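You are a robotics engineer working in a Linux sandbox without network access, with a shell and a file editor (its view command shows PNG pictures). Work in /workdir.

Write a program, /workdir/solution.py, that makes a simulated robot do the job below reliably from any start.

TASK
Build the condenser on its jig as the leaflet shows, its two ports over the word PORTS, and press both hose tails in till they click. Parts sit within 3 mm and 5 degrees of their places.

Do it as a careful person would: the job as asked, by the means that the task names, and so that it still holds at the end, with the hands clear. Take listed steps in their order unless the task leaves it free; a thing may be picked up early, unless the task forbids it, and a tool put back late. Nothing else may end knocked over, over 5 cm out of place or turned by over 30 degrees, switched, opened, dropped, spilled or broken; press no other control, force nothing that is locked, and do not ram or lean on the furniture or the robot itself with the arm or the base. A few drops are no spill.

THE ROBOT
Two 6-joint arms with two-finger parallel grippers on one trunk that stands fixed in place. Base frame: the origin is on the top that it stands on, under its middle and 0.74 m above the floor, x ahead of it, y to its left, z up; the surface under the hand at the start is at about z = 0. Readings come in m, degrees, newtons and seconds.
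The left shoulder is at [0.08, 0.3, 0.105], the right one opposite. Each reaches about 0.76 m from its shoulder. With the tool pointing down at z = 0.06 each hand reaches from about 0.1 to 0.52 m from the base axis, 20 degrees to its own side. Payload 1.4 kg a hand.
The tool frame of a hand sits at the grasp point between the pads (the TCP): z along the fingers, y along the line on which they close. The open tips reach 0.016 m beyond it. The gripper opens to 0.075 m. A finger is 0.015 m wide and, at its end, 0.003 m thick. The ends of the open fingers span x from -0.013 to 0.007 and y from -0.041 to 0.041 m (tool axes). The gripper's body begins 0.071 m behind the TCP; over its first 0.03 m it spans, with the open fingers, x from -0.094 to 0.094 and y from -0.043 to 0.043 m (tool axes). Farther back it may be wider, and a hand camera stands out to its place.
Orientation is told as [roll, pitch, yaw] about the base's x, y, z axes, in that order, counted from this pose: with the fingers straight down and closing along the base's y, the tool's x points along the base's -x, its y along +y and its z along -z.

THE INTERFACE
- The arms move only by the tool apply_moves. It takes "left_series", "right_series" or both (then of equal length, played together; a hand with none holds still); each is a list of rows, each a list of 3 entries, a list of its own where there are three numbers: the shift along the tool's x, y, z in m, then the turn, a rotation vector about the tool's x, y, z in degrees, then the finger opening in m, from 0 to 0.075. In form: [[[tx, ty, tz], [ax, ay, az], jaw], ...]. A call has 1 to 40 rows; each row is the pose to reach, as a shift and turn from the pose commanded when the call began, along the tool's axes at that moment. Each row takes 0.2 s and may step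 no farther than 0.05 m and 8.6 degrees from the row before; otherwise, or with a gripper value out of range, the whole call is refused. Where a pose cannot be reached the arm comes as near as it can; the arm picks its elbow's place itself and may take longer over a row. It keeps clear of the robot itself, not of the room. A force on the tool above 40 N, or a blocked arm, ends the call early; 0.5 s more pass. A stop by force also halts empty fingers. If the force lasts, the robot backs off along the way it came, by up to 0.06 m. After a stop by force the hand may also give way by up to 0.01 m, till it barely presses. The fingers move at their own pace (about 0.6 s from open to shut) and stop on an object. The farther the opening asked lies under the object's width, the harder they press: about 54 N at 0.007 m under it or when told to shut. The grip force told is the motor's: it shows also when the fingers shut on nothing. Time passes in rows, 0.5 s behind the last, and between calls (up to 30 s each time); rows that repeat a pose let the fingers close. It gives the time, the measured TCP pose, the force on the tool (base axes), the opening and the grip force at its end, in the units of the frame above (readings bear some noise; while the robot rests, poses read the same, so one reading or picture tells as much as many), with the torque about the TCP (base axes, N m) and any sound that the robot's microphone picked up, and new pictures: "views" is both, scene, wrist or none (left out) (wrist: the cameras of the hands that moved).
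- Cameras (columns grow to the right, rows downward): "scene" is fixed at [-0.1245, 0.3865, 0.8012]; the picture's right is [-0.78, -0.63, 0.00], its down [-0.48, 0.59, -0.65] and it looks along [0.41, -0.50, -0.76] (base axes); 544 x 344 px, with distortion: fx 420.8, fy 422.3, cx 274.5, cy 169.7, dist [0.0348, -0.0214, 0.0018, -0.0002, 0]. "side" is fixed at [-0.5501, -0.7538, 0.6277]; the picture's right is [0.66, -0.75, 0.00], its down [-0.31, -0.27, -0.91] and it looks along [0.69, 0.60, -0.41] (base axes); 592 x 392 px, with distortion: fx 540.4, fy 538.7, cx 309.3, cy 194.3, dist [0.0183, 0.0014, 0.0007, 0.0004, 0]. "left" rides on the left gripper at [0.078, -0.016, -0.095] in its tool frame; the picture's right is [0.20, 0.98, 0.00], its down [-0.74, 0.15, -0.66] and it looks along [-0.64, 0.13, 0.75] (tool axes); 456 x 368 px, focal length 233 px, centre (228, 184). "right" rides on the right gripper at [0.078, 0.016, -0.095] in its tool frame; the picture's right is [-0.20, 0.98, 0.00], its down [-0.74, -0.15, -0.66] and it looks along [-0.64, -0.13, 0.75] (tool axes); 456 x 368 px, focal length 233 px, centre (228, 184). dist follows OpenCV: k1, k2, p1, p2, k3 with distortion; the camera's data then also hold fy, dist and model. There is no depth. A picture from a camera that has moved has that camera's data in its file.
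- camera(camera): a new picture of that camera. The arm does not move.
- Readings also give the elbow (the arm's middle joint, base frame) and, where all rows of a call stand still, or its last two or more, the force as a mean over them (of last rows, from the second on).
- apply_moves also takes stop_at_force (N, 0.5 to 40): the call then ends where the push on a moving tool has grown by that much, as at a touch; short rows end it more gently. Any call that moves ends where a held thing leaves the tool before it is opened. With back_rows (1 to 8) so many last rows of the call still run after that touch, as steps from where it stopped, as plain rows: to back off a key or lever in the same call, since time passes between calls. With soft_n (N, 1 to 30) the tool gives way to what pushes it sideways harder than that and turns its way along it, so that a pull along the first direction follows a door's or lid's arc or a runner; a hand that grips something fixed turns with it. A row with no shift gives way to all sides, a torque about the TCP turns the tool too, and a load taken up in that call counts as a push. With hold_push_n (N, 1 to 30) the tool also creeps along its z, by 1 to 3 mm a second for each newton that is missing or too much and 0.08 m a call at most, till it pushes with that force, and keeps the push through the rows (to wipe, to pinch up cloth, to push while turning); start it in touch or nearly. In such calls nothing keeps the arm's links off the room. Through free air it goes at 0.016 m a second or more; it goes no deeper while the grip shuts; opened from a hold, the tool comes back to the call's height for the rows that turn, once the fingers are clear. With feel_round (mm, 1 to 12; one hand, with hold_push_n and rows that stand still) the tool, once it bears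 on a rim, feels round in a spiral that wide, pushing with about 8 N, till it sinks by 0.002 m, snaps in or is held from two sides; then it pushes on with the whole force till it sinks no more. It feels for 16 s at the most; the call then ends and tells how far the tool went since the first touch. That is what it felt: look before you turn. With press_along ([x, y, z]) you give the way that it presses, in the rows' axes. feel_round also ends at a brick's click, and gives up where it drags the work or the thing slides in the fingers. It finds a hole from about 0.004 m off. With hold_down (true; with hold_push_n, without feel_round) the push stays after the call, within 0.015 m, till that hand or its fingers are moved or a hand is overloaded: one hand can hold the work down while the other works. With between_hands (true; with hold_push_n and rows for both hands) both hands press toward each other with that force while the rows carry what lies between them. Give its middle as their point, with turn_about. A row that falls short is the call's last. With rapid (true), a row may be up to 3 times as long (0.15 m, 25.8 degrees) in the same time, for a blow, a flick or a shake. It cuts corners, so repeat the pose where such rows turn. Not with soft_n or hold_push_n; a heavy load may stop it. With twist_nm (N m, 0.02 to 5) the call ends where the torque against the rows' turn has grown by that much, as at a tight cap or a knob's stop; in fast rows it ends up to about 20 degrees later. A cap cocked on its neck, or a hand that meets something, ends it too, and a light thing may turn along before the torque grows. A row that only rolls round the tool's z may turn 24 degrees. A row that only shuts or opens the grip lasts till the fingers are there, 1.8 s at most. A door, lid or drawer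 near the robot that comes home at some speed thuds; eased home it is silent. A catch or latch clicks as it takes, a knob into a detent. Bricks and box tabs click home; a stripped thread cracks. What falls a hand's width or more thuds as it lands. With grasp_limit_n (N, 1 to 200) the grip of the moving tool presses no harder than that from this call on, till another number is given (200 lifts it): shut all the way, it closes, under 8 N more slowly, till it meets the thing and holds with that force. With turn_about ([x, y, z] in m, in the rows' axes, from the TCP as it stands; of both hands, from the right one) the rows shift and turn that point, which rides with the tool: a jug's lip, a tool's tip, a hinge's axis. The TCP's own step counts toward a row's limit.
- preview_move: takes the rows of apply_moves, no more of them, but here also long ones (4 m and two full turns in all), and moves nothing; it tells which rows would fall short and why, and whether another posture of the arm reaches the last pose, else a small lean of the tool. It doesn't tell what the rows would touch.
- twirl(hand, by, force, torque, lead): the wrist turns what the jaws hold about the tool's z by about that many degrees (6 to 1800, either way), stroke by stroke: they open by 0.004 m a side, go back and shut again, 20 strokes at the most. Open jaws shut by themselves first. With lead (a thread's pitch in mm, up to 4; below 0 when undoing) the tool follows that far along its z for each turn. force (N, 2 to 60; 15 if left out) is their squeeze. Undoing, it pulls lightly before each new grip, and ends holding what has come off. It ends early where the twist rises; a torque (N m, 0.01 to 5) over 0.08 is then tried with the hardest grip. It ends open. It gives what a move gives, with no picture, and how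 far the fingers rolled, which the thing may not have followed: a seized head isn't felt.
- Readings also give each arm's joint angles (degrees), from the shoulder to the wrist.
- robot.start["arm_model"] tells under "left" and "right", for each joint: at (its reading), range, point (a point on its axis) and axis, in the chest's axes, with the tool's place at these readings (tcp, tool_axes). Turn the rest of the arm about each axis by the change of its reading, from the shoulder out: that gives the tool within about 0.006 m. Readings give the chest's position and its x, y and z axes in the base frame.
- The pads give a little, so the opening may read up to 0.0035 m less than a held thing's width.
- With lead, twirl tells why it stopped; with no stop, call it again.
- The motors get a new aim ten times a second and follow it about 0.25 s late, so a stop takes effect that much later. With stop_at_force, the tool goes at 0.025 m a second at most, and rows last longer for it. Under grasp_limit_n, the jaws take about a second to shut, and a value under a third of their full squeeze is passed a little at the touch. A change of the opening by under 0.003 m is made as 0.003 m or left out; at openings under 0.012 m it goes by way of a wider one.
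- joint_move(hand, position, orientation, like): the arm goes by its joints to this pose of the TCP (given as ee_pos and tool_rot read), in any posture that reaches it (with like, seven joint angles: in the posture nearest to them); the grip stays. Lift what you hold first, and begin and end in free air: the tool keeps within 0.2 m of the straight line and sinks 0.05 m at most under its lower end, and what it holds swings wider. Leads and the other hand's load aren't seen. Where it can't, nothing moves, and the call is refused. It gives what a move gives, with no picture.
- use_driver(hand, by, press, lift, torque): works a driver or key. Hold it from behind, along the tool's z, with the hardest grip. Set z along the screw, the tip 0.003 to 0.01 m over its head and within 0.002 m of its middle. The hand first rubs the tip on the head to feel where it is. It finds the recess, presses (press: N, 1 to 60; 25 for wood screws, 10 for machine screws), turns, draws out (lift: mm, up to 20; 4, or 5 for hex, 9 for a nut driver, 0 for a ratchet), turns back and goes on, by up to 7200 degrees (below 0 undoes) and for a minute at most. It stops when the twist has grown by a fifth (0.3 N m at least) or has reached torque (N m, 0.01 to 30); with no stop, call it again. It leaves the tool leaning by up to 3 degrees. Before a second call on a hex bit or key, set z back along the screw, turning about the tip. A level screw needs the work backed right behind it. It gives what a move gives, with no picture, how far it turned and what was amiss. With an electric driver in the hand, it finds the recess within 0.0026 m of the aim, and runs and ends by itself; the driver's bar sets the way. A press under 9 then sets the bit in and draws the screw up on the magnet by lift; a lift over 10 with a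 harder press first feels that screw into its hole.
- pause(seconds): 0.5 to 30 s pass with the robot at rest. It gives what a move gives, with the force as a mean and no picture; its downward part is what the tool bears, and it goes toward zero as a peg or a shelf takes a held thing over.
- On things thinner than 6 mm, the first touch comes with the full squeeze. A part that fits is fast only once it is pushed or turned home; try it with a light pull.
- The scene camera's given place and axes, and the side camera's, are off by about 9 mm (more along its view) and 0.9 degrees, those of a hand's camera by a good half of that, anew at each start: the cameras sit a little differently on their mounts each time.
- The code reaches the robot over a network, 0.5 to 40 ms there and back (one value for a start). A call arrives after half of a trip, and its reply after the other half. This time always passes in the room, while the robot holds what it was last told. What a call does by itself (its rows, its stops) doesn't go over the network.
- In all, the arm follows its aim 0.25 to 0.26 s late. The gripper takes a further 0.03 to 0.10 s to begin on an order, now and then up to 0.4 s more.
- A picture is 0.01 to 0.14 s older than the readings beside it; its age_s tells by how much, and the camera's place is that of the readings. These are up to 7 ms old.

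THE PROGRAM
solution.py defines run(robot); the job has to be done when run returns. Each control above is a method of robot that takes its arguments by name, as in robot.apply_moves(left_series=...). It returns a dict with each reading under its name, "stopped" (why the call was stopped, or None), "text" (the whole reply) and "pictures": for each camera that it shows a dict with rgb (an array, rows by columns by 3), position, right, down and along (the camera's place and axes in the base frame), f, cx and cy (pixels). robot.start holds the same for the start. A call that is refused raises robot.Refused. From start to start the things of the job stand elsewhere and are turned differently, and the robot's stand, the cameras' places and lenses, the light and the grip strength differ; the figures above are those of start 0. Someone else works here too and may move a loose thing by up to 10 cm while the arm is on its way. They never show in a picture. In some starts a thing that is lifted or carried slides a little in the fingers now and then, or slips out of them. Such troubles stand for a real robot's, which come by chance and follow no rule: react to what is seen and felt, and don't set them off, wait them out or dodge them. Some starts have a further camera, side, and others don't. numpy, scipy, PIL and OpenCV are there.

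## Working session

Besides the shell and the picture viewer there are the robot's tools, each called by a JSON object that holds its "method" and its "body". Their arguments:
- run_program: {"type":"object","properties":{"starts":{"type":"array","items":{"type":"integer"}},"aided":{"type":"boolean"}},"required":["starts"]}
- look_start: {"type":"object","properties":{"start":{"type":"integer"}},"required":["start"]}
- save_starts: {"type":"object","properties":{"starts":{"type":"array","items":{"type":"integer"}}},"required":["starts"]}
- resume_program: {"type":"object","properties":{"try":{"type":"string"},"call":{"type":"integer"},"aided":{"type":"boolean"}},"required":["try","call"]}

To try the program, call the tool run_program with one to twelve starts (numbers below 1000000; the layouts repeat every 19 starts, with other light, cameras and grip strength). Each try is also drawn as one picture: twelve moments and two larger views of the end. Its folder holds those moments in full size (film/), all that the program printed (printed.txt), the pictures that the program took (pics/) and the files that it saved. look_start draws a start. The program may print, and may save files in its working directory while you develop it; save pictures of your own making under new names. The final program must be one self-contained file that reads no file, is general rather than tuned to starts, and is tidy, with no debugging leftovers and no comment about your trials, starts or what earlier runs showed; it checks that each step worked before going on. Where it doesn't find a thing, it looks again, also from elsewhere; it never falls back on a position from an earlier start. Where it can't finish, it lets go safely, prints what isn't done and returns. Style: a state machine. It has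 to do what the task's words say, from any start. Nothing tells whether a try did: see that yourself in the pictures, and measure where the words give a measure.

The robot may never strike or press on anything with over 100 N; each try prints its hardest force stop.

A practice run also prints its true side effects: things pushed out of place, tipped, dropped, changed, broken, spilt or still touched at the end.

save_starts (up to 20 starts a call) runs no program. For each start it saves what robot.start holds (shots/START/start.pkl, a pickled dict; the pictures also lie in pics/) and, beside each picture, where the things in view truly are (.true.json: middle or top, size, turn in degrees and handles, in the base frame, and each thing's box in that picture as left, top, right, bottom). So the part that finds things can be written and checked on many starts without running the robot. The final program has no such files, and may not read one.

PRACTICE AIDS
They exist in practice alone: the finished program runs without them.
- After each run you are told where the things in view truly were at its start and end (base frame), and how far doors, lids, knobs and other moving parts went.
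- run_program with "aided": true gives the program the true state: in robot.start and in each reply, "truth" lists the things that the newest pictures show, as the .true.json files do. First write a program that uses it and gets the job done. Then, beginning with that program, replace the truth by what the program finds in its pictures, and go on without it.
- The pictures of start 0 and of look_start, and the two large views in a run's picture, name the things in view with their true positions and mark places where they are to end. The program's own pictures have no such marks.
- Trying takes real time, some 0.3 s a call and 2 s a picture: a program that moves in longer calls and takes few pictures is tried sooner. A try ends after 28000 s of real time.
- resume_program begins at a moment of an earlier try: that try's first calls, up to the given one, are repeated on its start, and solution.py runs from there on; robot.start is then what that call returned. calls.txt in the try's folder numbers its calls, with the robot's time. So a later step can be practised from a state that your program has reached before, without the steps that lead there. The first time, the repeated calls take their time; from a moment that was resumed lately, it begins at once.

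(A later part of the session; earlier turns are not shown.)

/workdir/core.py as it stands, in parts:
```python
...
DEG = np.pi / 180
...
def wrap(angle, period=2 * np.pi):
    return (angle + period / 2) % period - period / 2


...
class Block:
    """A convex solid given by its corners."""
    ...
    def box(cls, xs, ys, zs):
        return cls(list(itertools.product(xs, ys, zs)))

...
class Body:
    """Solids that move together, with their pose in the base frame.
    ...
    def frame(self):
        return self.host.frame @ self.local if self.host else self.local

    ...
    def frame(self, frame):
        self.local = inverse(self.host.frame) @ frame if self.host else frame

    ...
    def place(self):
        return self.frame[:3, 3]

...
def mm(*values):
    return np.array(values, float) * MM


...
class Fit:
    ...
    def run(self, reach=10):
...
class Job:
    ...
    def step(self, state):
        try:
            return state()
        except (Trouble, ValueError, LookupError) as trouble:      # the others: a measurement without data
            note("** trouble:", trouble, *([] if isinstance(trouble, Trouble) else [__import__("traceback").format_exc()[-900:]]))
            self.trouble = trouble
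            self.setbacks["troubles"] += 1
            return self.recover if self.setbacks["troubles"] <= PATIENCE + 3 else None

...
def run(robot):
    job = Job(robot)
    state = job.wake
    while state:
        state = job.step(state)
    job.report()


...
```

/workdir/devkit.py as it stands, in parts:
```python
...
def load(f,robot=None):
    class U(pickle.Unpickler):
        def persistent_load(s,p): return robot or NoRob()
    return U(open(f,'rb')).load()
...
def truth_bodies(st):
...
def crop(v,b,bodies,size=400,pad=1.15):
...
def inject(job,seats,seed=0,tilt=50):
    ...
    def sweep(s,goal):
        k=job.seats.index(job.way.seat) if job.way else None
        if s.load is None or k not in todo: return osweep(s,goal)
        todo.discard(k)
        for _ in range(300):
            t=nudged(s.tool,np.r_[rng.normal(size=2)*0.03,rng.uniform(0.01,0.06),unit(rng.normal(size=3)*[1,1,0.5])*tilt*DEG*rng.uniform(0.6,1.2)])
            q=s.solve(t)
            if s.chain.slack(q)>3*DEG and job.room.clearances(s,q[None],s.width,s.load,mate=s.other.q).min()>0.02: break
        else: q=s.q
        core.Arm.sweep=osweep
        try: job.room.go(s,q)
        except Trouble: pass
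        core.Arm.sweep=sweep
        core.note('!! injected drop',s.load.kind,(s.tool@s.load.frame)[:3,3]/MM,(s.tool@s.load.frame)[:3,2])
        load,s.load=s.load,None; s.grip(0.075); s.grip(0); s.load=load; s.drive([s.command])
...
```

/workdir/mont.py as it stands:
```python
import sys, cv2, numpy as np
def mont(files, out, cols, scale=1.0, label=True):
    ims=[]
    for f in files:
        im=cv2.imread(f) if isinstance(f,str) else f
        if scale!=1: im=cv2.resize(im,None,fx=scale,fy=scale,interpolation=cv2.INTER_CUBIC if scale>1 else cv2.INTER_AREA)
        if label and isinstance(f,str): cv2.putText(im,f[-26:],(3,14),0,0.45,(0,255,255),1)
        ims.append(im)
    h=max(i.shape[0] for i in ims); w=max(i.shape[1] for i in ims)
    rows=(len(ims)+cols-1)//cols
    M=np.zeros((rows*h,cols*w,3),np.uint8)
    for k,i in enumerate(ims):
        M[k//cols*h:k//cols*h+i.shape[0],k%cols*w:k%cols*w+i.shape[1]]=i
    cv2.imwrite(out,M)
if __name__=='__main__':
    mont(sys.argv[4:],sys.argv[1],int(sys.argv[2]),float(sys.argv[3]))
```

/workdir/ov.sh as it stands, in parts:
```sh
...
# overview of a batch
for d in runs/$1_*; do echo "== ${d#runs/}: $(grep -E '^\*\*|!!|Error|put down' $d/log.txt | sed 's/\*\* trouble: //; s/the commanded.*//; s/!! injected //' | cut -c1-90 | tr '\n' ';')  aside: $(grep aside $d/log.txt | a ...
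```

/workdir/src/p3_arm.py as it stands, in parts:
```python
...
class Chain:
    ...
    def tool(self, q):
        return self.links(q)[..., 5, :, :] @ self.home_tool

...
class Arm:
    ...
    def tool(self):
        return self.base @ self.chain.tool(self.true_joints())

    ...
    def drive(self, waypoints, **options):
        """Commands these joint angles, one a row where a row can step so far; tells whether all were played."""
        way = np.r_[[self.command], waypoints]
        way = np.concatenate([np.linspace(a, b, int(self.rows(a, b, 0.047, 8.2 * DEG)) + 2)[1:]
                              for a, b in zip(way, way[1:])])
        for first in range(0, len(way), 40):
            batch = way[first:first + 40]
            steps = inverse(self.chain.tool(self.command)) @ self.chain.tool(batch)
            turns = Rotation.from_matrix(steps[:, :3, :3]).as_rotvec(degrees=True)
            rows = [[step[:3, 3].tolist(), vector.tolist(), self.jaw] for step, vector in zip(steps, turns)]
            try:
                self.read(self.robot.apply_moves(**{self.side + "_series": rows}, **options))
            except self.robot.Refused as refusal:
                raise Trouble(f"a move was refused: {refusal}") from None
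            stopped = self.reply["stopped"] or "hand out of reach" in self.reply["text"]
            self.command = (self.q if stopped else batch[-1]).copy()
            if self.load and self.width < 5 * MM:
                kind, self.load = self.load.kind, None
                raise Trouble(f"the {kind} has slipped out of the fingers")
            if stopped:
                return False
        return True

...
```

{"method": "run_program", "body": {"starts": [67,68,69,70,71,72,73,74,75,76,77,78]}}

```text
start 67: the program ran to its end; ended at 1426 s after 667 calls; force stops 0; side effects: none; picture: runs/036_start67/film.png
truly, at the start (base frame, m): vapour tube middle [0.222, 0.206, 0.076], turned -62.0 degrees; vapour tube middle [0.244, 0.163, 0.076], turned -62.0 degrees; vapour tube middle [0.266, 0.121, 0.076], turned -62.0 degrees; vapour tube middle [0.288, 0.078, 0.076], turned -62.0 degrees; drilled collar middle [0.325, 0.332, 0.016], turned -6.0 degrees; drilled collar middle [0.13, -0.086, 0.016], turned 73.0 degrees; water jacket middle [0.425, -0.242, 0.053], turned -96.0 degrees; copper cone middle [0.397, -0.12, 0.033], turned 96.0 degrees; brass hose tail middle [0.189, -0.175, 0.01], turned -21.0 degrees; brass hose tail middle [0.269, -0.349, 0.01], turned 18.0 degrees; peg board middle [0.255, 0.142, 0.021], turned -62.0 degrees; leaflet middle [0.58, 0.054, 0.133], turned -81.0 degrees
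truly, at the end (base frame, m): vapour tube middle [0.28, -0.04, 0.082], turned -34.0 degrees; vapour tube middle [0.301, -0.04, 0.082], turned -79.0 degrees; vapour tube middle [0.301, -0.06, 0.082], turned -147.0 degrees; vapour tube middle [0.28, -0.06, 0.082], turned -56.0 degrees; drilled collar middle [0.291, -0.05, 0.028], turned -90.0 degrees; drilled collar middle [0.291, -0.05, 0.137], turned -91.0 degrees; water jacket middle [0.281, -0.05, 0.082], turned -90.0 degrees; copper cone middle [0.291, -0.05, 0.171], turned 116.0 degrees; brass hose tail middle [0.232, -0.05, 0.057], turned 90.0 degrees; brass hose tail middle [0.232, -0.05, 0.107], turned 90.0 degrees; peg board middle [0.255, 0.141, 0.021], turned -62.0 degrees; leaflet middle [0.58, 0.054, 0.133], turned -81.0 degrees
calls 667 seated 10 wall 2120

start 68: the program ran to its end; ended at 1618 s after 769 calls; force stops 0; side effects: none; picture: runs/036_start68/film.png
truly, at the start (base frame, m): vapour tube middle [0.343, 0.321, 0.076], turned -112.0 degrees; vapour tube middle [0.325, 0.276, 0.076], turned -112.0 degrees; vapour tube middle [0.307, 0.232, 0.076], turned -104.0 degrees; vapour tube middle [0.29, 0.187, 0.076], turned -112.0 degrees; drilled collar middle [0.454, 0.057, 0.016], turned 36.0 degrees; drilled collar middle [0.183, 0.237, 0.016], turned 117.0 degrees; water jacket middle [0.359, -0.196, 0.053], turned -46.0 degrees; copper cone middle [0.293, -0.32, 0.033], turned 32.0 degrees; brass hose tail middle [0.245, -0.148, 0.01], turned 36.0 degrees; brass hose tail middle [0.191, -0.218, 0.01], turned 13.0 degrees; peg board middle [0.316, 0.254, 0.021], turned -112.0 degrees; leaflet middle [0.644, -0.03, 0.133], turned -92.0 degrees
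truly, at the end (base frame, m): vapour tube middle [0.33, -0.01, 0.082], turned 166.0 degrees; vapour tube middle [0.33, 0.01, 0.082], turned 176.0 degrees; vapour tube middle [0.35, 0.01, 0.082], turned -101.0 degrees; vapour tube middle [0.35, -0.01, 0.082], turned 180.0 degrees; drilled collar middle [0.34, 0.0, 0.137], turned -90.0 degrees; drilled collar middle [0.34, 0.0, 0.028], turned -90.0 degrees; water jacket middle [0.329, 0.0, 0.082], turned -90.0 degrees; copper cone middle [0.34, 0.0, 0.171], turned -92.0 degrees; brass hose tail middle [0.281, 0.0, 0.057], turned 90.0 degrees; brass hose tail middle [0.281, 0.0, 0.107], turned 90.0 degrees; peg board middle [0.316, 0.253, 0.021], turned -112.0 degrees; leaflet middle [0.645, -0.03, 0.133], turned -92.0 degrees
calls 769 seated 10 wall 2503

start 69: the program ran to its end; ended at 2910 s after 1195 calls; force stops 0; side effects: none; picture: runs/036_start69/film.png
truly, at the start (base frame, m): vapour tube middle [0.384, 0.172, 0.076], turned -65.0 degrees; vapour tube middle [0.404, 0.129, 0.076], turned -65.0 degrees; vapour tube middle [0.424, 0.085, 0.076], turned -65.0 degrees; vapour tube middle [0.444, 0.042, 0.076], turned -65.0 degrees; drilled collar middle [0.167, 0.048, 0.016], turned 22.0 degrees; drilled collar middle [0.24, 0.298, 0.016], turned 0.0 degrees; water jacket middle [0.42, -0.235, 0.053], turned -72.0 degrees; copper cone middle [0.298, -0.347, 0.033], turned -98.0 degrees; brass hose tail middle [0.087, -0.076, 0.01], turned 21.0 degrees; brass hose tail middle [0.28, -0.164, 0.01], turned -6.0 degrees; peg board middle [0.414, 0.107, 0.021], turned -65.0 degrees; leaflet middle [0.599, -0.05, 0.133], turned -90.0 degrees
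truly, at the end (base frame, m): vapour tube middle [0.28, -0.06, 0.082], turned -58.0 degrees; vapour tube middle [0.28, -0.04, 0.082], turned -11.0 degrees; vapour tube middle [0.301, -0.04, 0.082], turned -57.0 degrees; vapour tube middle [0.301, -0.06, 0.082], turned -147.0 degrees; drilled collar middle [0.291, -0.05, 0.028], turned 180.0 degrees; drilled collar middle [0.396, -0.085, 0.016], turned -173.0 degrees; water jacket middle [0.281, -0.05, 0.082], turned -90.0 degrees; copper cone middle [0.298, -0.347, 0.033], turned -98.0 degrees; brass hose tail middle [0.048, -0.181, 0.01], turned -29.0 degrees; brass hose tail middle [0.232, -0.05, 0.057], turned -90.0 degrees; peg board middle [0.412, 0.105, 0.021], turned -65.0 degrees; leaflet middle [0.599, -0.05, 0.133], turned -90.0 degrees
calls 1195 seated 7 wall 3555

start 70: the program ran to its end; ended at 1977 s after 901 calls; force stops 0; side effects: none; picture: runs/036_start70/film.png
truly, at the start (base frame, m): vapour tube middle [0.379, 0.248, 0.076], turned -122.0 degrees; vapour tube middle [0.354, 0.207, 0.076], turned -122.0 degrees; vapour tube middle [0.328, 0.167, 0.076], turned -122.0 degrees; vapour tube middle [0.302, 0.126, 0.076], turned -122.0 degrees; drilled collar middle [0.465, 0.348, 0.016], turned -62.0 degrees; drilled collar middle [0.155, 0.235, 0.016], turned -166.0 degrees; water jacket middle [0.363, -0.202, 0.053], turned -68.0 degrees; copper cone middle [0.484, -0.271, 0.033], turned 45.0 degrees; brass hose tail middle [0.136, -0.21, 0.01], turned 22.0 degrees; brass hose tail middle [0.329, -0.322, 0.01], turned 27.0 degrees; peg board middle [0.341, 0.187, 0.021], turned -122.0 degrees; leaflet middle [0.542, 0.056, 0.133], turned -93.0 degrees
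truly, at the end (base frame, m): vapour tube middle [0.28, -0.04, 0.082], turned 169.0 degrees; vapour tube middle [0.301, -0.04, 0.082], turned -101.0 degrees; vapour tube middle [0.301, -0.06, 0.082], turned -168.0 degrees; vapour tube middle [0.28, -0.06, 0.082], turned -124.0 degrees; drilled collar middle [0.291, -0.05, 0.137], turned 1.0 degrees; drilled collar middle [0.29, -0.05, 0.028], turned 0.0 degrees; water jacket middle [0.281, -0.05, 0.082], turned -90.0 degrees; copper cone middle [0.291, -0.05, 0.171], turned -139.0 degrees; brass hose tail middle [0.232, -0.05, 0.107], turned -90.0 degrees; brass hose tail middle [0.232, -0.05, 0.057], turned -89.0 degrees; peg board middle [0.341, 0.187, 0.021], turned -122.0 degrees; leaflet middle [0.542, 0.058, 0.133], turned -93.0 degrees
calls 901 seated 10 wall 3089

start 71: the program ran to its end; ended at 1720 s after 810 calls; force stops 0; side effects: none; picture: runs/036_start71/film.png
truly, at the start (base frame, m): vapour tube middle [0.397, 0.157, 0.076], turned -56.0 degrees; vapour tube middle [0.424, 0.117, 0.076], turned -56.0 degrees; vapour tube middle [0.451, 0.078, 0.076], turned -56.0 degrees; vapour tube middle [0.477, 0.038, 0.076], turned -56.0 degrees; drilled collar middle [0.121, -0.042, 0.016], turned 95.0 degrees; drilled collar middle [0.274, 0.075, 0.016], turned 14.0 degrees; water jacket middle [0.432, -0.218, 0.053], turned -43.0 degrees; copper cone middle [0.178, -0.144, 0.033], turned 6.0 degrees; brass hose tail middle [0.289, -0.223, 0.01], turned -10.0 degrees; brass hose tail middle [0.156, -0.322, 0.01], turned -41.0 degrees; peg board middle [0.437, 0.098, 0.021], turned -56.0 degrees; leaflet middle [0.645, -0.097, 0.133], turned -87.0 degrees
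truly, at the end (base frame, m): vapour tube middle [0.33, -0.11, 0.082], turned -56.0 degrees; vapour tube middle [0.33, -0.09, 0.082], turned -11.0 degrees; vapour tube middle [0.35, -0.09, 0.082], turned -12.0 degrees; vapour tube middle [0.35, -0.11, 0.082], turned -106.0 degrees; drilled collar middle [0.34, -0.1, 0.028], turned 0.0 degrees; drilled collar middle [0.34, -0.1, 0.137], turned 0.0 degrees; water jacket middle [0.331, -0.1, 0.082], turned -90.0 degrees; copper cone middle [0.34, -0.1, 0.171], turned 27.0 degrees; brass hose tail middle [0.282, -0.1, 0.057], turned 90.0 degrees; brass hose tail middle [0.282, -0.1, 0.107], turned 90.0 degrees; peg board middle [0.435, 0.096, 0.021], turned -56.0 degrees; leaflet middle [0.648, -0.097, 0.133], turned -87.0 degrees
calls 810 seated 10 wall 2879

start 72: the program ran to its end; ended at 1990 s after 898 calls; force stops 0; side effects: none; picture: runs/036_start72/film.png
truly, at the start (base frame, m): vapour tube middle [0.358, 0.14, 0.076], turned -79.0 degrees; vapour tube middle [0.367, 0.093, 0.076], turned -79.0 degrees; vapour tube middle [0.376, 0.046, 0.076], turned -79.0 degrees; vapour tube middle [0.385, -0.001, 0.076], turned -79.0 degrees; drilled collar middle [0.195, -0.121, 0.016], turned -60.0 degrees; drilled collar middle [0.54, 0.053, 0.016], turned 105.0 degrees; water jacket middle [0.369, -0.299, 0.053], turned -67.0 degrees; copper cone middle [0.231, -0.246, 0.033], turned -71.0 degrees; brass hose tail middle [0.284, -0.309, 0.01], turned -7.0 degrees; brass hose tail middle [0.146, -0.371, 0.01], turned -22.0 degrees; leaflet middle [0.608, -0.284, 0.133], turned -106.0 degrees; peg board middle [0.371, 0.069, 0.021], turned -79.0 degrees
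truly, at the end (base frame, m): vapour tube middle [0.33, -0.14, 0.082], turned -56.0 degrees; vapour tube middle [0.351, -0.14, 0.082], turned -79.0 degrees; vapour tube middle [0.35, -0.16, 0.082], turned -146.0 degrees; vapour tube middle [0.33, -0.16, 0.082], turned -119.0 degrees; drilled collar middle [0.34, -0.15, 0.028], turned 0.0 degrees; drilled collar middle [0.34, -0.15, 0.137], turned 86.0 degrees; water jacket middle [0.331, -0.15, 0.082], turned 90.0 degrees; copper cone middle [0.341, -0.15, 0.171], turned -21.0 degrees; brass hose tail middle [0.282, -0.15, 0.057], turned -90.0 degrees; brass hose tail middle [0.282, -0.15, 0.107], turned 90.0 degrees; leaflet middle [0.608, -0.284, 0.133], turned -106.0 degrees; peg board middle [0.37, 0.068, 0.021], turned -79.0 degrees
calls 898 seated 10 wall 3209

start 73: the program ran to its end; ended at 1496 s after 699 calls; force stops 0; side effects: none; picture: runs/036_start73/film.png
truly, at the start (base frame, m): vapour tube middle [0.47, 0.217, 0.076], turned -79.0 degrees; vapour tube middle [0.479, 0.17, 0.076], turned -79.0 degrees; vapour tube middle [0.489, 0.123, 0.076], turned -79.0 degrees; vapour tube middle [0.498, 0.076, 0.076], turned -79.0 degrees; drilled collar middle [0.201, 0.01, 0.016], turned -95.0 degrees; drilled collar middle [0.376, 0.225, 0.016], turned 51.0 degrees; water jacket middle [0.405, -0.195, 0.053], turned -61.0 degrees; copper cone middle [0.348, -0.328, 0.033], turned 139.0 degrees; brass hose tail middle [0.198, -0.113, 0.01], turned 15.0 degrees; brass hose tail middle [0.299, -0.137, 0.01], turned 2.0 degrees; peg board middle [0.484, 0.147, 0.021], turned -79.0 degrees; leaflet middle [0.657, -0.011, 0.133], turned -91.0 degrees
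truly, at the end (base frame, m): vapour tube middle [0.33, -0.01, 0.082], turned -78.0 degrees; vapour tube middle [0.35, -0.01, 0.082], turned -40.0 degrees; vapour tube middle [0.33, 0.01, 0.082], turned -101.0 degrees; drilled collar middle [0.341, 0.0, 0.137], turned 178.0 degrees; drilled collar middle [0.34, 0.0, 0.028], turned 0.0 degrees; water jacket middle [0.331, 0.0, 0.082], turned -90.0 degrees; copper cone middle [0.341, 0.0, 0.171], turned -170.0 degrees; brass hose tail middle [0.282, 0.0, 0.107], turned 90.0 degrees; brass hose tail middle [0.282, 0.0, 0.057], turned 90.0 degrees; peg board middle [0.483, 0.147, 0.021], turned -79.0 degrees; leaflet middle [0.657, -0.011, 0.133], turned -91.0 degrees
calls 699 seated 10 wall 2195

start 74: the program ran to its end; ended at 1631 s after 815 calls; force stops 0; side effects: none; picture: runs/036_start74/film.png
truly, at the start (base frame, m): vapour tube middle [0.419, 0.275, 0.076], turned -109.0 degrees; vapour tube middle [0.403, 0.23, 0.076], turned -109.0 degrees; vapour tube middle [0.387, 0.184, 0.076], turned -109.0 degrees; vapour tube middle [0.372, 0.139, 0.076], turned -109.0 degrees; drilled collar middle [0.214, 0.141, 0.016], turned -177.0 degrees; drilled collar middle [0.209, 0.223, 0.016], turned -180.0 degrees; water jacket middle [0.401, -0.177, 0.053], turned -75.0 degrees; copper cone middle [0.092, -0.03, 0.033], turned 169.0 degrees; brass hose tail middle [0.143, -0.218, 0.01], turned 16.0 degrees; brass hose tail middle [0.248, -0.249, 0.01], turned 22.0 degrees; peg board middle [0.395, 0.207, 0.021], turned -109.0 degrees; leaflet middle [0.586, -0.083, 0.133], turned -92.0 degrees
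truly, at the end (base frame, m): vapour tube middle [0.28, -0.06, 0.082], turned 146.0 degrees; vapour tube middle [0.28, -0.04, 0.082], turned -147.0 degrees; vapour tube middle [0.301, -0.04, 0.082], turned -101.0 degrees; vapour tube middle [0.301, -0.06, 0.082], turned -169.0 degrees; drilled collar middle [0.291, -0.05, 0.028], turned 180.0 degrees; drilled collar middle [0.291, -0.05, 0.137], turned 1.0 degrees; water jacket middle [0.281, -0.05, 0.082], turned -90.0 degrees; copper cone middle [0.291, -0.05, 0.171], turned 140.0 degrees; brass hose tail middle [0.232, -0.05, 0.107], turned -90.0 degrees; brass hose tail middle [0.232, -0.05, 0.057], turned -90.0 degrees; peg board middle [0.394, 0.207, 0.021], turned -109.0 degrees; leaflet middle [0.586, -0.083, 0.133], turned -92.0 degrees
calls 815 seated 10 wall 2493

start 75: the program ran to its end; ended at 1650 s after 761 calls; force stops 0; side effects: none; picture: runs/036_start75/film.png
truly, at the start (base frame, m): vapour tube middle [0.354, 0.264, 0.076], turned -84.0 degrees; vapour tube middle [0.359, 0.217, 0.076], turned -84.0 degrees; vapour tube middle [0.365, 0.169, 0.076], turned -84.0 degrees; vapour tube middle [0.37, 0.121, 0.076], turned -84.0 degrees; drilled collar middle [0.489, 0.204, 0.016], turned -60.0 degrees; drilled collar middle [0.182, 0.374, 0.016], turned -37.0 degrees; water jacket middle [0.351, -0.17, 0.053], turned -45.0 degrees; copper cone middle [0.175, -0.061, 0.033], turned -51.0 degrees; brass hose tail middle [0.251, -0.141, 0.01], turned -10.0 degrees; brass hose tail middle [0.266, -0.287, 0.01], turned 14.0 degrees; peg board middle [0.362, 0.193, 0.021], turned -84.0 degrees; leaflet middle [0.559, -0.081, 0.133], turned -91.0 degrees
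truly, at the end (base frame, m): vapour tube middle [0.351, 0.01, 0.082], turned -124.0 degrees; vapour tube middle [0.33, 0.01, 0.082], turned -102.0 degrees; vapour tube middle [0.351, -0.01, 0.082], turned -34.0 degrees; vapour tube middle [0.33, -0.01, 0.082], turned -55.0 degrees; drilled collar middle [0.341, 0.0, 0.028], turned -90.0 degrees; drilled collar middle [0.341, 0.0, 0.137], turned 180.0 degrees; water jacket middle [0.331, 0.0, 0.082], turned -89.0 degrees; copper cone middle [0.341, 0.0, 0.171], turned -18.0 degrees; brass hose tail middle [0.282, -0.001, 0.057], turned 91.0 degrees; brass hose tail middle [0.282, -0.001, 0.107], turned 91.0 degrees; peg board middle [0.362, 0.193, 0.021], turned -84.0 degrees; leaflet middle [0.559, -0.081, 0.133], turned -91.0 degrees
calls 761 seated 10 wall 2555

start 76: the program ran to its end; ended at 1813 s after 824 calls; force stops 0; side effects: none; picture: runs/036_start76/film.png
truly, at the start (base frame, m): vapour tube middle [0.326, 0.166, 0.076], turned -77.0 degrees; vapour tube middle [0.337, 0.119, 0.076], turned -77.0 degrees; vapour tube middle [0.348, 0.072, 0.076], turned -77.0 degrees; vapour tube middle [0.359, 0.026, 0.076], turned -77.0 degrees; drilled collar middle [0.373, -0.068, 0.016], turned 119.0 degrees; drilled collar middle [0.098, 0.101, 0.016], turned -172.0 degrees; water jacket middle [0.286, -0.241, 0.053], turned -86.0 degrees; copper cone middle [0.106, -0.096, 0.033], turned 105.0 degrees; brass hose tail middle [0.154, -0.169, 0.01], turned 27.0 degrees; brass hose tail middle [0.165, -0.301, 0.01], turned -33.0 degrees; peg board middle [0.342, 0.096, 0.021], turned -77.0 degrees; leaflet middle [0.551, -0.027, 0.133], turned -90.0 degrees
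truly, at the end (base frame, m): vapour tube middle [0.23, -0.04, 0.082], turned -11.0 degrees; vapour tube middle [0.251, -0.04, 0.082], turned -102.0 degrees; vapour tube middle [0.251, -0.06, 0.082], turned -147.0 degrees; vapour tube middle [0.23, -0.06, 0.082], turned -79.0 degrees; drilled collar middle [0.241, -0.05, 0.137], turned 91.0 degrees; drilled collar middle [0.24, -0.05, 0.028], turned 0.0 degrees; water jacket middle [0.231, -0.05, 0.082], turned -90.0 degrees; copper cone middle [0.241, -0.05, 0.171], turned 112.0 degrees; brass hose tail middle [0.182, -0.05, 0.057], turned -90.0 degrees; brass hose tail middle [0.182, -0.05, 0.107], turned 90.0 degrees; peg board middle [0.342, 0.096, 0.021], turned -77.0 degrees; leaflet middle [0.551, -0.027, 0.133], turned -90.0 degrees
calls 824 seated 10 wall 2839

start 77: the program ran to its end; ended at 1728 s after 814 calls; force stops 0; side effects: none; picture: runs/036_start77/film.png
truly, at the start (base frame, m): vapour tube middle [0.294, 0.161, 0.076], turned -98.0 degrees; vapour tube middle [0.288, 0.114, 0.076], turned -98.0 degrees; vapour tube middle [0.281, 0.066, 0.076], turned -98.0 degrees; vapour tube middle [0.274, 0.019, 0.076], turned -98.0 degrees; drilled collar middle [0.476, 0.252, 0.016], turned -44.0 degrees; drilled collar middle [0.472, 0.142, 0.016], turned -154.0 degrees; water jacket middle [0.446, -0.202, 0.053], turned -90.0 degrees; copper cone middle [0.342, -0.245, 0.033], turned -156.0 degrees; brass hose tail middle [0.245, -0.168, 0.01], turned 29.0 degrees; brass hose tail middle [0.17, -0.34, 0.01], turned -21.0 degrees; peg board middle [0.284, 0.09, 0.021], turned -98.0 degrees; leaflet middle [0.642, -0.052, 0.133], turned -86.0 degrees
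truly, at the end (base frame, m): vapour tube middle [0.33, -0.09, 0.082], turned -79.0 degrees; drilled collar middle [0.341, -0.1, 0.028], turned -90.0 degrees; drilled collar middle [0.341, -0.1, 0.137], turned -90.0 degrees; water jacket middle [0.331, -0.1, 0.082], turned -90.0 degrees; copper cone middle [0.341, -0.1, 0.171], turned -112.0 degrees; brass hose tail middle [0.282, -0.1, 0.057], turned 90.0 degrees; brass hose tail middle [0.282, -0.1, 0.107], turned -90.0 degrees; peg board middle [0.284, 0.09, 0.021], turned -98.0 degrees; leaflet middle [0.642, -0.055, 0.133], turned -86.0 degrees
calls 814 seated 10 wall 2602

start 78: the program ran to its end; ended at 2046 s after 915 calls; force stops 1, the hardest at 40 N; side effects: none; picture: runs/036_start78/film.png
truly, at the start (base frame, m): vapour tube middle [0.37, 0.259, 0.076], turned -75.0 degrees; vapour tube middle [0.382, 0.213, 0.076], turned -75.0 degrees; vapour tube middle [0.395, 0.166, 0.076], turned -75.0 degrees; vapour tube middle [0.407, 0.12, 0.076], turned -75.0 degrees; drilled collar middle [0.211, 0.226, 0.016], turned -50.0 degrees; drilled collar middle [0.249, 0.025, 0.016], turned -39.0 degrees; water jacket middle [0.362, -0.25, 0.053], turned -82.0 degrees; copper cone middle [0.182, -0.237, 0.033], turned -19.0 degrees; brass hose tail middle [0.267, -0.215, 0.01], turned 17.0 degrees; brass hose tail middle [0.344, -0.326, 0.01], turned 9.0 degrees; peg board middle [0.388, 0.19, 0.021], turned -75.0 degrees; leaflet middle [0.608, -0.094, 0.133], turned -104.0 degrees
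truly, at the end (base frame, m): vapour tube middle [0.33, -0.11, 0.082], turned -78.0 degrees; vapour tube middle [0.33, -0.09, 0.082], turned -34.0 degrees; vapour tube middle [0.351, -0.09, 0.082], turned -101.0 degrees; vapour tube middle [0.351, -0.11, 0.082], turned -146.0 degrees; drilled collar middle [0.341, -0.1, 0.137], turned -90.0 degrees; drilled collar middle [0.341, -0.1, 0.028], turned 90.0 degrees; water jacket middle [0.331, -0.1, 0.082], turned 90.0 degrees; copper cone middle [0.341, -0.1, 0.171], turned -145.0 degrees; brass hose tail middle [0.282, -0.1, 0.107], turned 90.0 degrees; brass hose tail middle [0.282, -0.1, 0.057], turned -89.0 degrees; peg board middle [0.387, 0.188, 0.021], turned -75.0 degrees; leaflet middle [0.613, -0.093, 0.133], turned -103.0 degrees
calls 915 seated 10 wall 3126
```

```bash
cd /workdir; for d in runs/036_*; do echo "== ${d#runs/}: $(grep -E '^\*\*|!!|Error' $d/log.txt | sed 's/\*\* trouble: //; s/the commanded.*//; s/!! injected drop/INJ/; s/has slipped out of the fingers/slip/; s/\[.*//' | cut -c1-60 | tr '\n' ';' | cut -c1-420) settle $(grep -c settle $d/log.txt)"; done; grep -n -B12 -A8 '!! drive' runs/036_start78/log.txt | cut -c1-200
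```

```text
== 036_start67: INJ jacket ;the jacket slip;INJ tail ;the tail slip; settle 4
== 036_start68: INJ collar ;the collar slip;!! drive 478 stopped in row 2 (right hand): the arm was bloc;INJ cone ;the cone slip; settle 7
== 036_start69: INJ collar ;the collar slip;the collar slip;INJ tail ;the tail slip;there is no way to take the upper hose tail;there is no way to take the upper hose tail;there is no way to take the upper hose tail;there is no way to take the upper hose tail;there is no way to take the upper hose tail;there is no way to take the upper hose tail;there is no way to take the upper hose tail;there is no way to take the upper hose tail; settle 15
== 036_start70: INJ jacket ;the jacket slip;INJ cone ;the cone slip;the cone does not go in;the cone does not go in; settle 15
== 036_start71: INJ jacket ;the jacket slip;INJ collar ;the collar slip;the left hand is held back; settle 10
== 036_start72: the collar slip;INJ jacket ;the jacket slip;the right hand is held back;!! drive 581 stopped in row 2 (left hand): the arm was block;INJ tail ;the tail slip; settle 15
== 036_start73: INJ collar ;the collar slip;INJ collar ;the collar slip; settle 4
== 036_start74: INJ collar ;the collar slip;INJ tail ;the tail slip; settle 5
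== 036_start75: INJ jacket ;the jacket slip;INJ collar ;the collar slip;the collar slip; settle 3
== 036_start76: INJ jacket ;the jacket slip;the left arm cannot reach;the left arm has no free way;!! drive 505 stopped in row 6 (left hand): the held thing le;the left arm was stopped on its way;INJ collar ;the collar slip; settle 9
== 036_start77: the lower collar is not seen in its seat;INJ jacket ;the jacket slip;!! drive 552 stopped in row 2 (right hand): the arm was bloc;!! drive 601 None time_s: 1281.2 left_ee_pos: ;the left arm was stopped;INJ collar ;the collar slip; settle 11
== 036_start78: INJ jacket ;the jacket slip;!! drive 376 stopped in row 5 (right hand): the force on the;the right arm was stopped;the right hand is held back;INJ cone ;the cone slip;the cone is not where it was; settle 20
320-  ports 0 0.02 63 (0.02 0.01 0 0 0 0 0 0)
321-fallen jacket ((0.63 [452.15 -219.74 26.44] [-1 0.06 0] -0.94) (0.63 [452.15 -219.74 26.44] [-1 0.06 0] -0.94) (0.58 [452.01 -219.77 27.04] [-1 0.06 0] -0.41))
322-found ((board 0.66) (cone 0.62) (collar 0.44) (tail 0.45) (tail 0.41) (jacket 0.66))
323-> choose 368 1379
324-the jacket right (53 -50) 2.7 False
325-> reach 368 1382
326-  route 1 1
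327-  seen [0.51 186] [0.35 0.09 1.32 0 0.02 0.32]
328-  ports 0 0.36 -45.16 (0.36 0.36 0.09 0.07 0.05 0.03 0.03 0)
329-  route 1 2
330-  seen [0.5 274] [-2.43 0.65 1.29 -0.03 0.23 0.2]
331-  ports 0.18 0.2 -2.17 (0.2 0.18 0.03 0.01 0 0 0 0)
332:!! drive 376 stopped in row 5 (right hand): the force on the tool passed its limit at 40 N (the readings are from after the stop); the commanded pose is now the measured one time_s: 830.3 left_ee_
333-** trouble: the right arm was stopped
334-> recover 376 1418
335-  withdraw [0 -0.71 0.71] 152 58
336-  withdraw [-0.71 -0.71 0] 0 58
337-> survey 377 1422
338-  route 1 1
339-  route 1 1
340-  route 1 1
```

```bash
cd /workdir && awk '/^the upper collar/,0' runs/036_start72/log.txt | cut -c1-170 | grep -E 'miss|stir|seated|^>|^the|grip|\*\*|!!' | head -60
```

```text
the upper collar left (20 35) 4.1 True
> reach 708 2487
> take 719 2509
> bring 721 2514
  grip 0.54 [0.09 0.81 1.41 0.29 2.19 -0.37] 
  grip 0.52 [-0.26 -0.07 -1.12 -0.17 -1.83 0.02] 
> insert 726 2530
  grip 0.48 [-0.95 0.14 -0.07 -0.58 -1.84 0.13] 
  miss [2.9 0.16 35.02 1.38 0.95 -0.16]
  grip 0.46 [-0.04 -0.22 1.08 0.34 1.27 -0.39] 
  miss [-0.16 2.45 28.54 -0.78 -0.03 -0.29]
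  grip 0.46 [0.46 -0.03 0.15 0.19 0.78 -0.18] 
  miss [-0.68 -1.06 27.17 -0.98 -0.44 0.12]
  grip 0.46 [-0.06 -0.07 -0.11 0.19 -0.21 -0.1] 
  miss [-0.06 -0.95 28.66 -0.3 -0.26 0.03]
  stir 19 1 -> [-0.39 -2.32 17.42 -0.22 0.1 0.08] [1 -2.2 1]
  grip 0.44 [-0.66 -0.07 -0.3 -0.11 -1.34 0.05] 
  miss [0.84 0.08 17.54 0.23 -0.17 0.07]
  stir 7 0.98 -> [-2.14 1.89 14.9 1.11 1.12 -0.33] [0.6 -0.3 0]
  grip 0.43 [-0.81 0.03 -0.09 -0.28 -1.15 0.13] 
  miss [-0.11 0.6 18.68 -0.28 0.12 -0.35]
  grip 0.5 [-0.86 0.06 -0.18 -0.42 -1.44 0.16] 
  miss [0.95 0.23 16.2 1.1 0.68 0.06]
  grip 0.5 [-0.34 -0.08 0.46 0.09 0.02 -0.07] 
  miss [0.31 -0.37 17.77 -0.09 -0.24 0.02]
  grip 0.48 [-0.13 0.14 0.23 -0.14 0.14 0.12] 
  miss [-0.54 -0.63 16.7 -0.21 0.19 0.06]
  stir 7 2.47 -> [-0.52 0.11 8.46 0.07 0.05 0.35] [0.8 -2.2 0.2]
  grip 0.48 [-0.28 -0.08 0.36 0.05 0 -0.04] 
  miss [0.12 -0.07 11.75 -0.15 -0.28 -0.11]
  stir 1 0.98 -> [-0.29 0.23 6.91 0.86 0.22 0.39] [0.9 -1.4 0.4]
  grip 0.47 [-0.37 0 0.47 -0.02 0.06 0.02] 
  miss [-0.34 0.34 12.32 -0.03 0.06 -0.07]
  stir 1 2.47 -> [0.27 0.53 6.08 0.59 0.14 0.08] [0.1 0.3 1.7]
  grip 0.47 [-0.06 0.09 0.04 -0.02 0.08 0.02] 
  miss [-0.14 0.06 11.87 0.24 0.36 -0.06]
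  stir 1 2.47 -> [1.4 1 6.19 0.59 -0.02 -0.32] [-1.8 1.2 -0.8]
  grip 0.43 [0.32 -0.28 -0.36 0.14 0.3 -0.14] 
  miss [0.13 -0.43 12.08 -0.08 -0.39 0.02]
  grip 0.42 [-5.46 -0.92 5.72 0.71 -0.24 -0.52] MOVED
  miss [-1.59 6.88 11.28 0.63 -0.72 -0.06]
  grip 0.41 [4.08 1.4 -2.5 -1.16 0.11 -0.2] MOVED
  miss [1.44 -2.64 13.74 -0.18 0.83 0.94]
  grip 0.41 [0.58 -0.11 -2.03 -0.11 0.09 0.12] 
  miss [0.07 -0.81 11.64 -0.3 0.21 -0.15]
  stir 1 3.46 -> [-0.02 -0.26 7.45 0.74 0.36 0.37] [0.9 -1.7 0.8]
  grip 0.43 [0.16 -0.3 -0.23 0.05 0.25 -0.07] 
  miss [-0.87 0.81 14.82 0.26 0.3 -0.09]
  grip 0.41 [0.12 -0.16 0.15 0.23 0.49 -0.23] 
  miss [0.17 -1.52 13.97 -0.29 -0.43 0.01]
  stir 1 4.45 -> [-1.3 -2.13 1.5 -0.11 -0.01 0.56] [0.5 -2 -0.6]
  stir -1 1 -> [-0.29 -0.81 1.43 0.32 0.23 0.22] [-0.6 1 1]
  grip 0.51 [-0.08 0.26 0.13 -0.05 0.17 0.09] 
  miss [0.41 -0.5 0.83 0.22 0.18 0.22]
> release 848 3093
> verify 850 3104
  seated 0.41 [0.27 0.31 0.08 -0.1 0.45 -0.46]
> choose 854 3115
> choose 854 3115
the cone right (64 30) 0.4 True
```

```bash
cd /workdir && cat > t69.py <<'E'
from devkit import *
truth={67:-1,68:0,70:1,71:0,72:-4,73:-2,74:1,75:0,76:1,77:0,78:0}
def yaw(f): return wrap(np.arctan2(f[1,0],f[0,0]),np.pi/2)/DEG
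for s,t in truth.items():
    fs=sorted(glob.glob(f'runs/036_start{s}/st/*.pkl')); rec={}
    for f in fs[len(fs)//2:]:
        nm=f.split('_')[-1][:-4]
        if nm not in('bring','insert','release'): continue
        job,name,n=load(f)
        if job.way.seat.name=='the upper collar': rec[nm]=job; rec[nm+'n']=n
    r=rec['release']; tool=r.way.arm.tool; c=r.way.correction
    print(s,'true',t,'jig %.1f'%yaw(r.jig.frame),'|',*['%s %.1f (%.1f)'%(k,yaw(c@tool@rec[k].way.arm.load.frame),yaw(tool@rec[k].way.arm.load.frame)) for k in('bring','insert','release')], r.way.arm.side, core.GRASP_NAME(r.way),rec['insertn'],rec['releasen']-rec['insertn'],np.round(r.way.arm.friction,2))
E
python3 t69.py; grep -E '^the upper collar' -A9 runs/036_start72/log.txt | grep seen; cat t56.py
```

```text
67 true -1 jig -0.2 | bring -0.6 (-0.9) insert -0.0 (-0.3) release -0.2 (-0.5) right (20, -26) 599 17 [1.06 0.91 0.77 0.99 1.2  0.86]
68 true 0 jig -0.9 | bring -0.6 (-0.6) insert -0.8 (-0.8) release -1.0 (-1.0) right (23, -38) 604 19 [1.2  0.87 0.9  0.82 1.2  1.03]
70 true 1 jig -0.8 | bring -0.8 (-0.9) insert -0.7 (-0.8) release -0.7 (-0.8) left (20, 35) 570 30 [1.2  0.94 0.94 0.97 1.2  0.86]
71 true 0 jig 0.7 | bring 0.2 (0.4) insert 0.5 (0.7) release 0.6 (0.9) right (20, -26) 711 35 [1.06 1.02 0.95 1.01 1.2  0.7 ]
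72 true -4 jig 0.8 | bring 0.1 (0.4) insert 0.2 (0.5) release 1.0 (1.3) left (20, 35) 726 122 [1.2  0.96 1.13 1.14 1.2  1.02]
73 true -2 jig 0.4 | bring -1.6 (-1.8) insert 0.7 (0.5) release 0.5 (0.3) right (22, -33) 621 23 [1.1  1.06 0.95 0.91 1.2  1.12]
74 true 1 jig 0.8 | bring 0.8 (0.9) insert 0.9 (1.1) release 0.7 (0.8) left (22, -33) 705 37 [1.2  1.   0.72 0.97 1.2  1.02]
75 true 0 jig 1.0 | bring 0.3 (0.4) insert 1.2 (1.2) release 1.1 (1.2) left (25, -52) 690 21 [1.2  0.87 0.99 0.97 1.14 0.74]
76 true 1 jig -1.6 | bring 0.1 (-0.2) insert -1.4 (-1.6) release -1.4 (-1.7) left (20, 20) 751 25 [1.2  0.91 0.88 1.03 1.   0.74]
77 true 0 jig 1.0 | bring 1.1 (1.2) insert 1.1 (1.1) release 1.1 (1.1) left (20, 35) 733 23 [1.17 1.06 0.77 0.9  1.16 0.76]
78 true 0 jig -0.6 | bring 0.9 (1.0) insert -1.0 (-0.9) release -0.9 (-0.8) right (22, -33) 652 33 [1.07 1.   0.83 0.95 1.19 0.78]
  seen [0.41 302] [-1.52 0.47 -1.6 -0.09 -0.33 0.31]
  seen [0.46 298] [-0.01 0.11 0.78 -0.06 -0.15 3.5]
  seen [0.63 291] [-1.27 1.42 0.83 0.33 0.57 0.03]
from devkit import *
# zooms of fits round the first loose body's lower end
ims=[]
for f in sys.argv[1:]:
    fit,a=load(f); fit.run(*a); b=fit.bodies[0]
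    probe=Body('p',[Block.box(mm(-35,35),mm(-35,35),mm(-35,35))],b.frame)
    ims.append(np.hstack([crop(v,probe,B,380,1.0) for v in fit.views for B in ([],fit.bodies)]))
cv2.imwrite('v/a.png',np.vstack(ims))
```

```bash
cd /workdir && ls runs/036_start72/fit | grep pkl | awk -F_ '$1>=720 && $1<=850{a[$1]=$0} END{for(k in a) print a[k]}' | sort | tr '\n' ' '; cat > t73.py <<'E'
from devkit import *
ims=[]
for f in sys.argv[1:]:
    fit,a=load(f); fit.run(*a); b=fit.bodies[0]
    probe=Body('p',[Block.box(mm(-28,28),mm(-28,28),mm(0,30))],b.frame)
    ims.append(np.hstack([crop(v,probe,B,300,1.0) for v in fit.views[:2] for B in ([],fit.bodies)]))
cv2.imwrite('v/a.png',np.vstack(ims))
E
```

```text
0729_468.pkl 0735_481.pkl 0742_494.pkl 0745_507.pkl 0751_520.pkl 0755_533.pkl 0761_546.pkl 0767_559.pkl 0773_572.pkl 0778_585.pkl 0783_598.pkl 0848_611.pkl 
```

```bash
cd /workdir && python3 t73.py runs/036_start72/fit/0729_468.pkl runs/036_start72/fit/0778_585.pkl runs/036_start72/fit/0848_611.pkl
```

```text
(no output)
```

View /workdir/v/a.png

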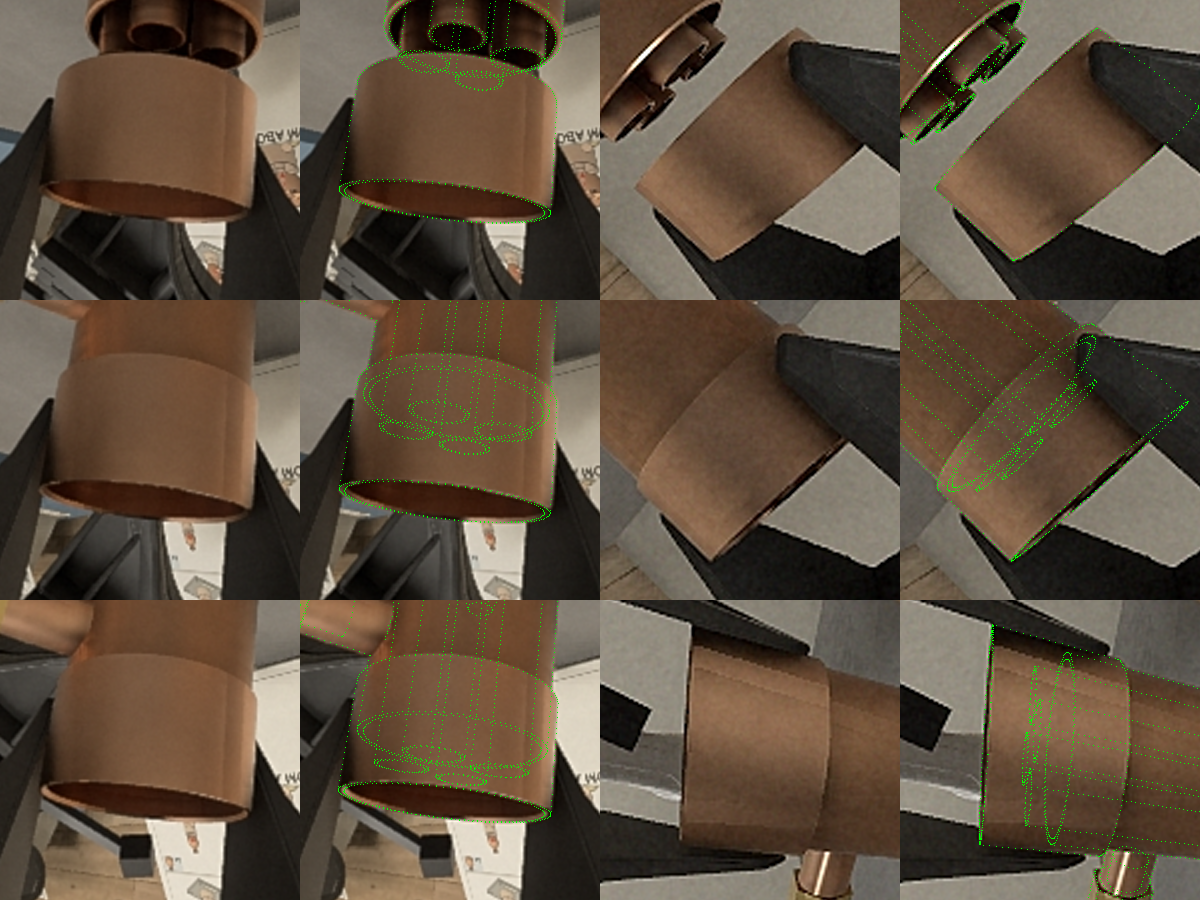

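```bash
cd /workdir && grep -n "^SPINS" -B1 -A2 src/p2_parts.py; cat > t74.py <<'E'
from devkit import *
def yaw(f): return np.arctan2(f[1,0],f[0,0])
S=[]
for d in sorted(glob.glob('runs/03[56]_*')):
    s=int(d.split('start')[1]); T=[b for b in truth_bodies(s) if b.kind=='collar']
    fs=sorted(glob.glob(d+'/st/*.pkl')); out=[]; prev=None
    for f in fs:
        nm=f.split('_')[-1][:-4]
        if nm not in('reach','take','bring','insert'): continue
        n=int(os.path.basename(f)[:4])
        if 130>n or 330<n<450: continue
        job,name,n=load(f); w=job.way
        if w.seat.kind!='collar': continue
        if nm in('reach','take'):
            t=min(T,key=lambda t:np.linalg.norm(t.place[:2]-w.body.place[:2]))
            if np.linalg.norm(t.place[:2]-w.body.place[:2])>0.01 or abs(w.body.frame[2,2])<.9: prev=None; continue
            e=wrap(yaw(w.body.frame)-yaw(t.frame),np.pi/2)/DEG
            if nm=='reach': prev=e
            elif prev is not None: out.append(f'{core.GRASP_NAME(w)[1]}: {prev:.1f}->{e:.1f}'); S.append((core.GRASP_NAME(w)[1],prev,e))
    print(s,' | '.join(out),flush=True)
S=np.array(S)
for m in (S[:,0]<0,S[:,0]>=0): print(m.sum(),np.sqrt((S[m,1:]**2).mean(0)))
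E
python3 t74.py
```

```text
45-         "cone": range(0, 360, 10), "tail": range(0, 360, 60)}
46:SPINS = {"collar": range(0, 90, 15)}      # about its axis, which only a close look tells apart
47-
48-
55 -33: 1.0->0.8
56 
57 -33: -1.7->-1.7
58 -33: 1.4->1.6 | -33: 1.5->1.4
59 
60 -33: -1.2->-0.9 | -33: -0.7->-0.7
61 -33: 0.8->1.6 | 35: 0.8->-1.1
62 -33: -1.1->-0.2 | -33: -1.6->-2.3
63 
64 -33: -0.2->2.2 | -33: 0.3->-0.2
65 
66 
67 -33: 0.0->-0.1 | -26: -0.7->-0.1
68 -33: -1.0->-0.1 | -33: -1.3->-1.1
69 -33: 0.3->0.0
70 -33: -0.1->-1.1 | 35: -0.4->-0.4
71 
72 -33: 0.8->1.0
73 
74 -33: 1.0->-0.1
75 
76 -33: -2.4->-2.0
77 -33: 1.3->1.1
78 
21 [1.14 1.22]
2 [0.64 0.85]
```

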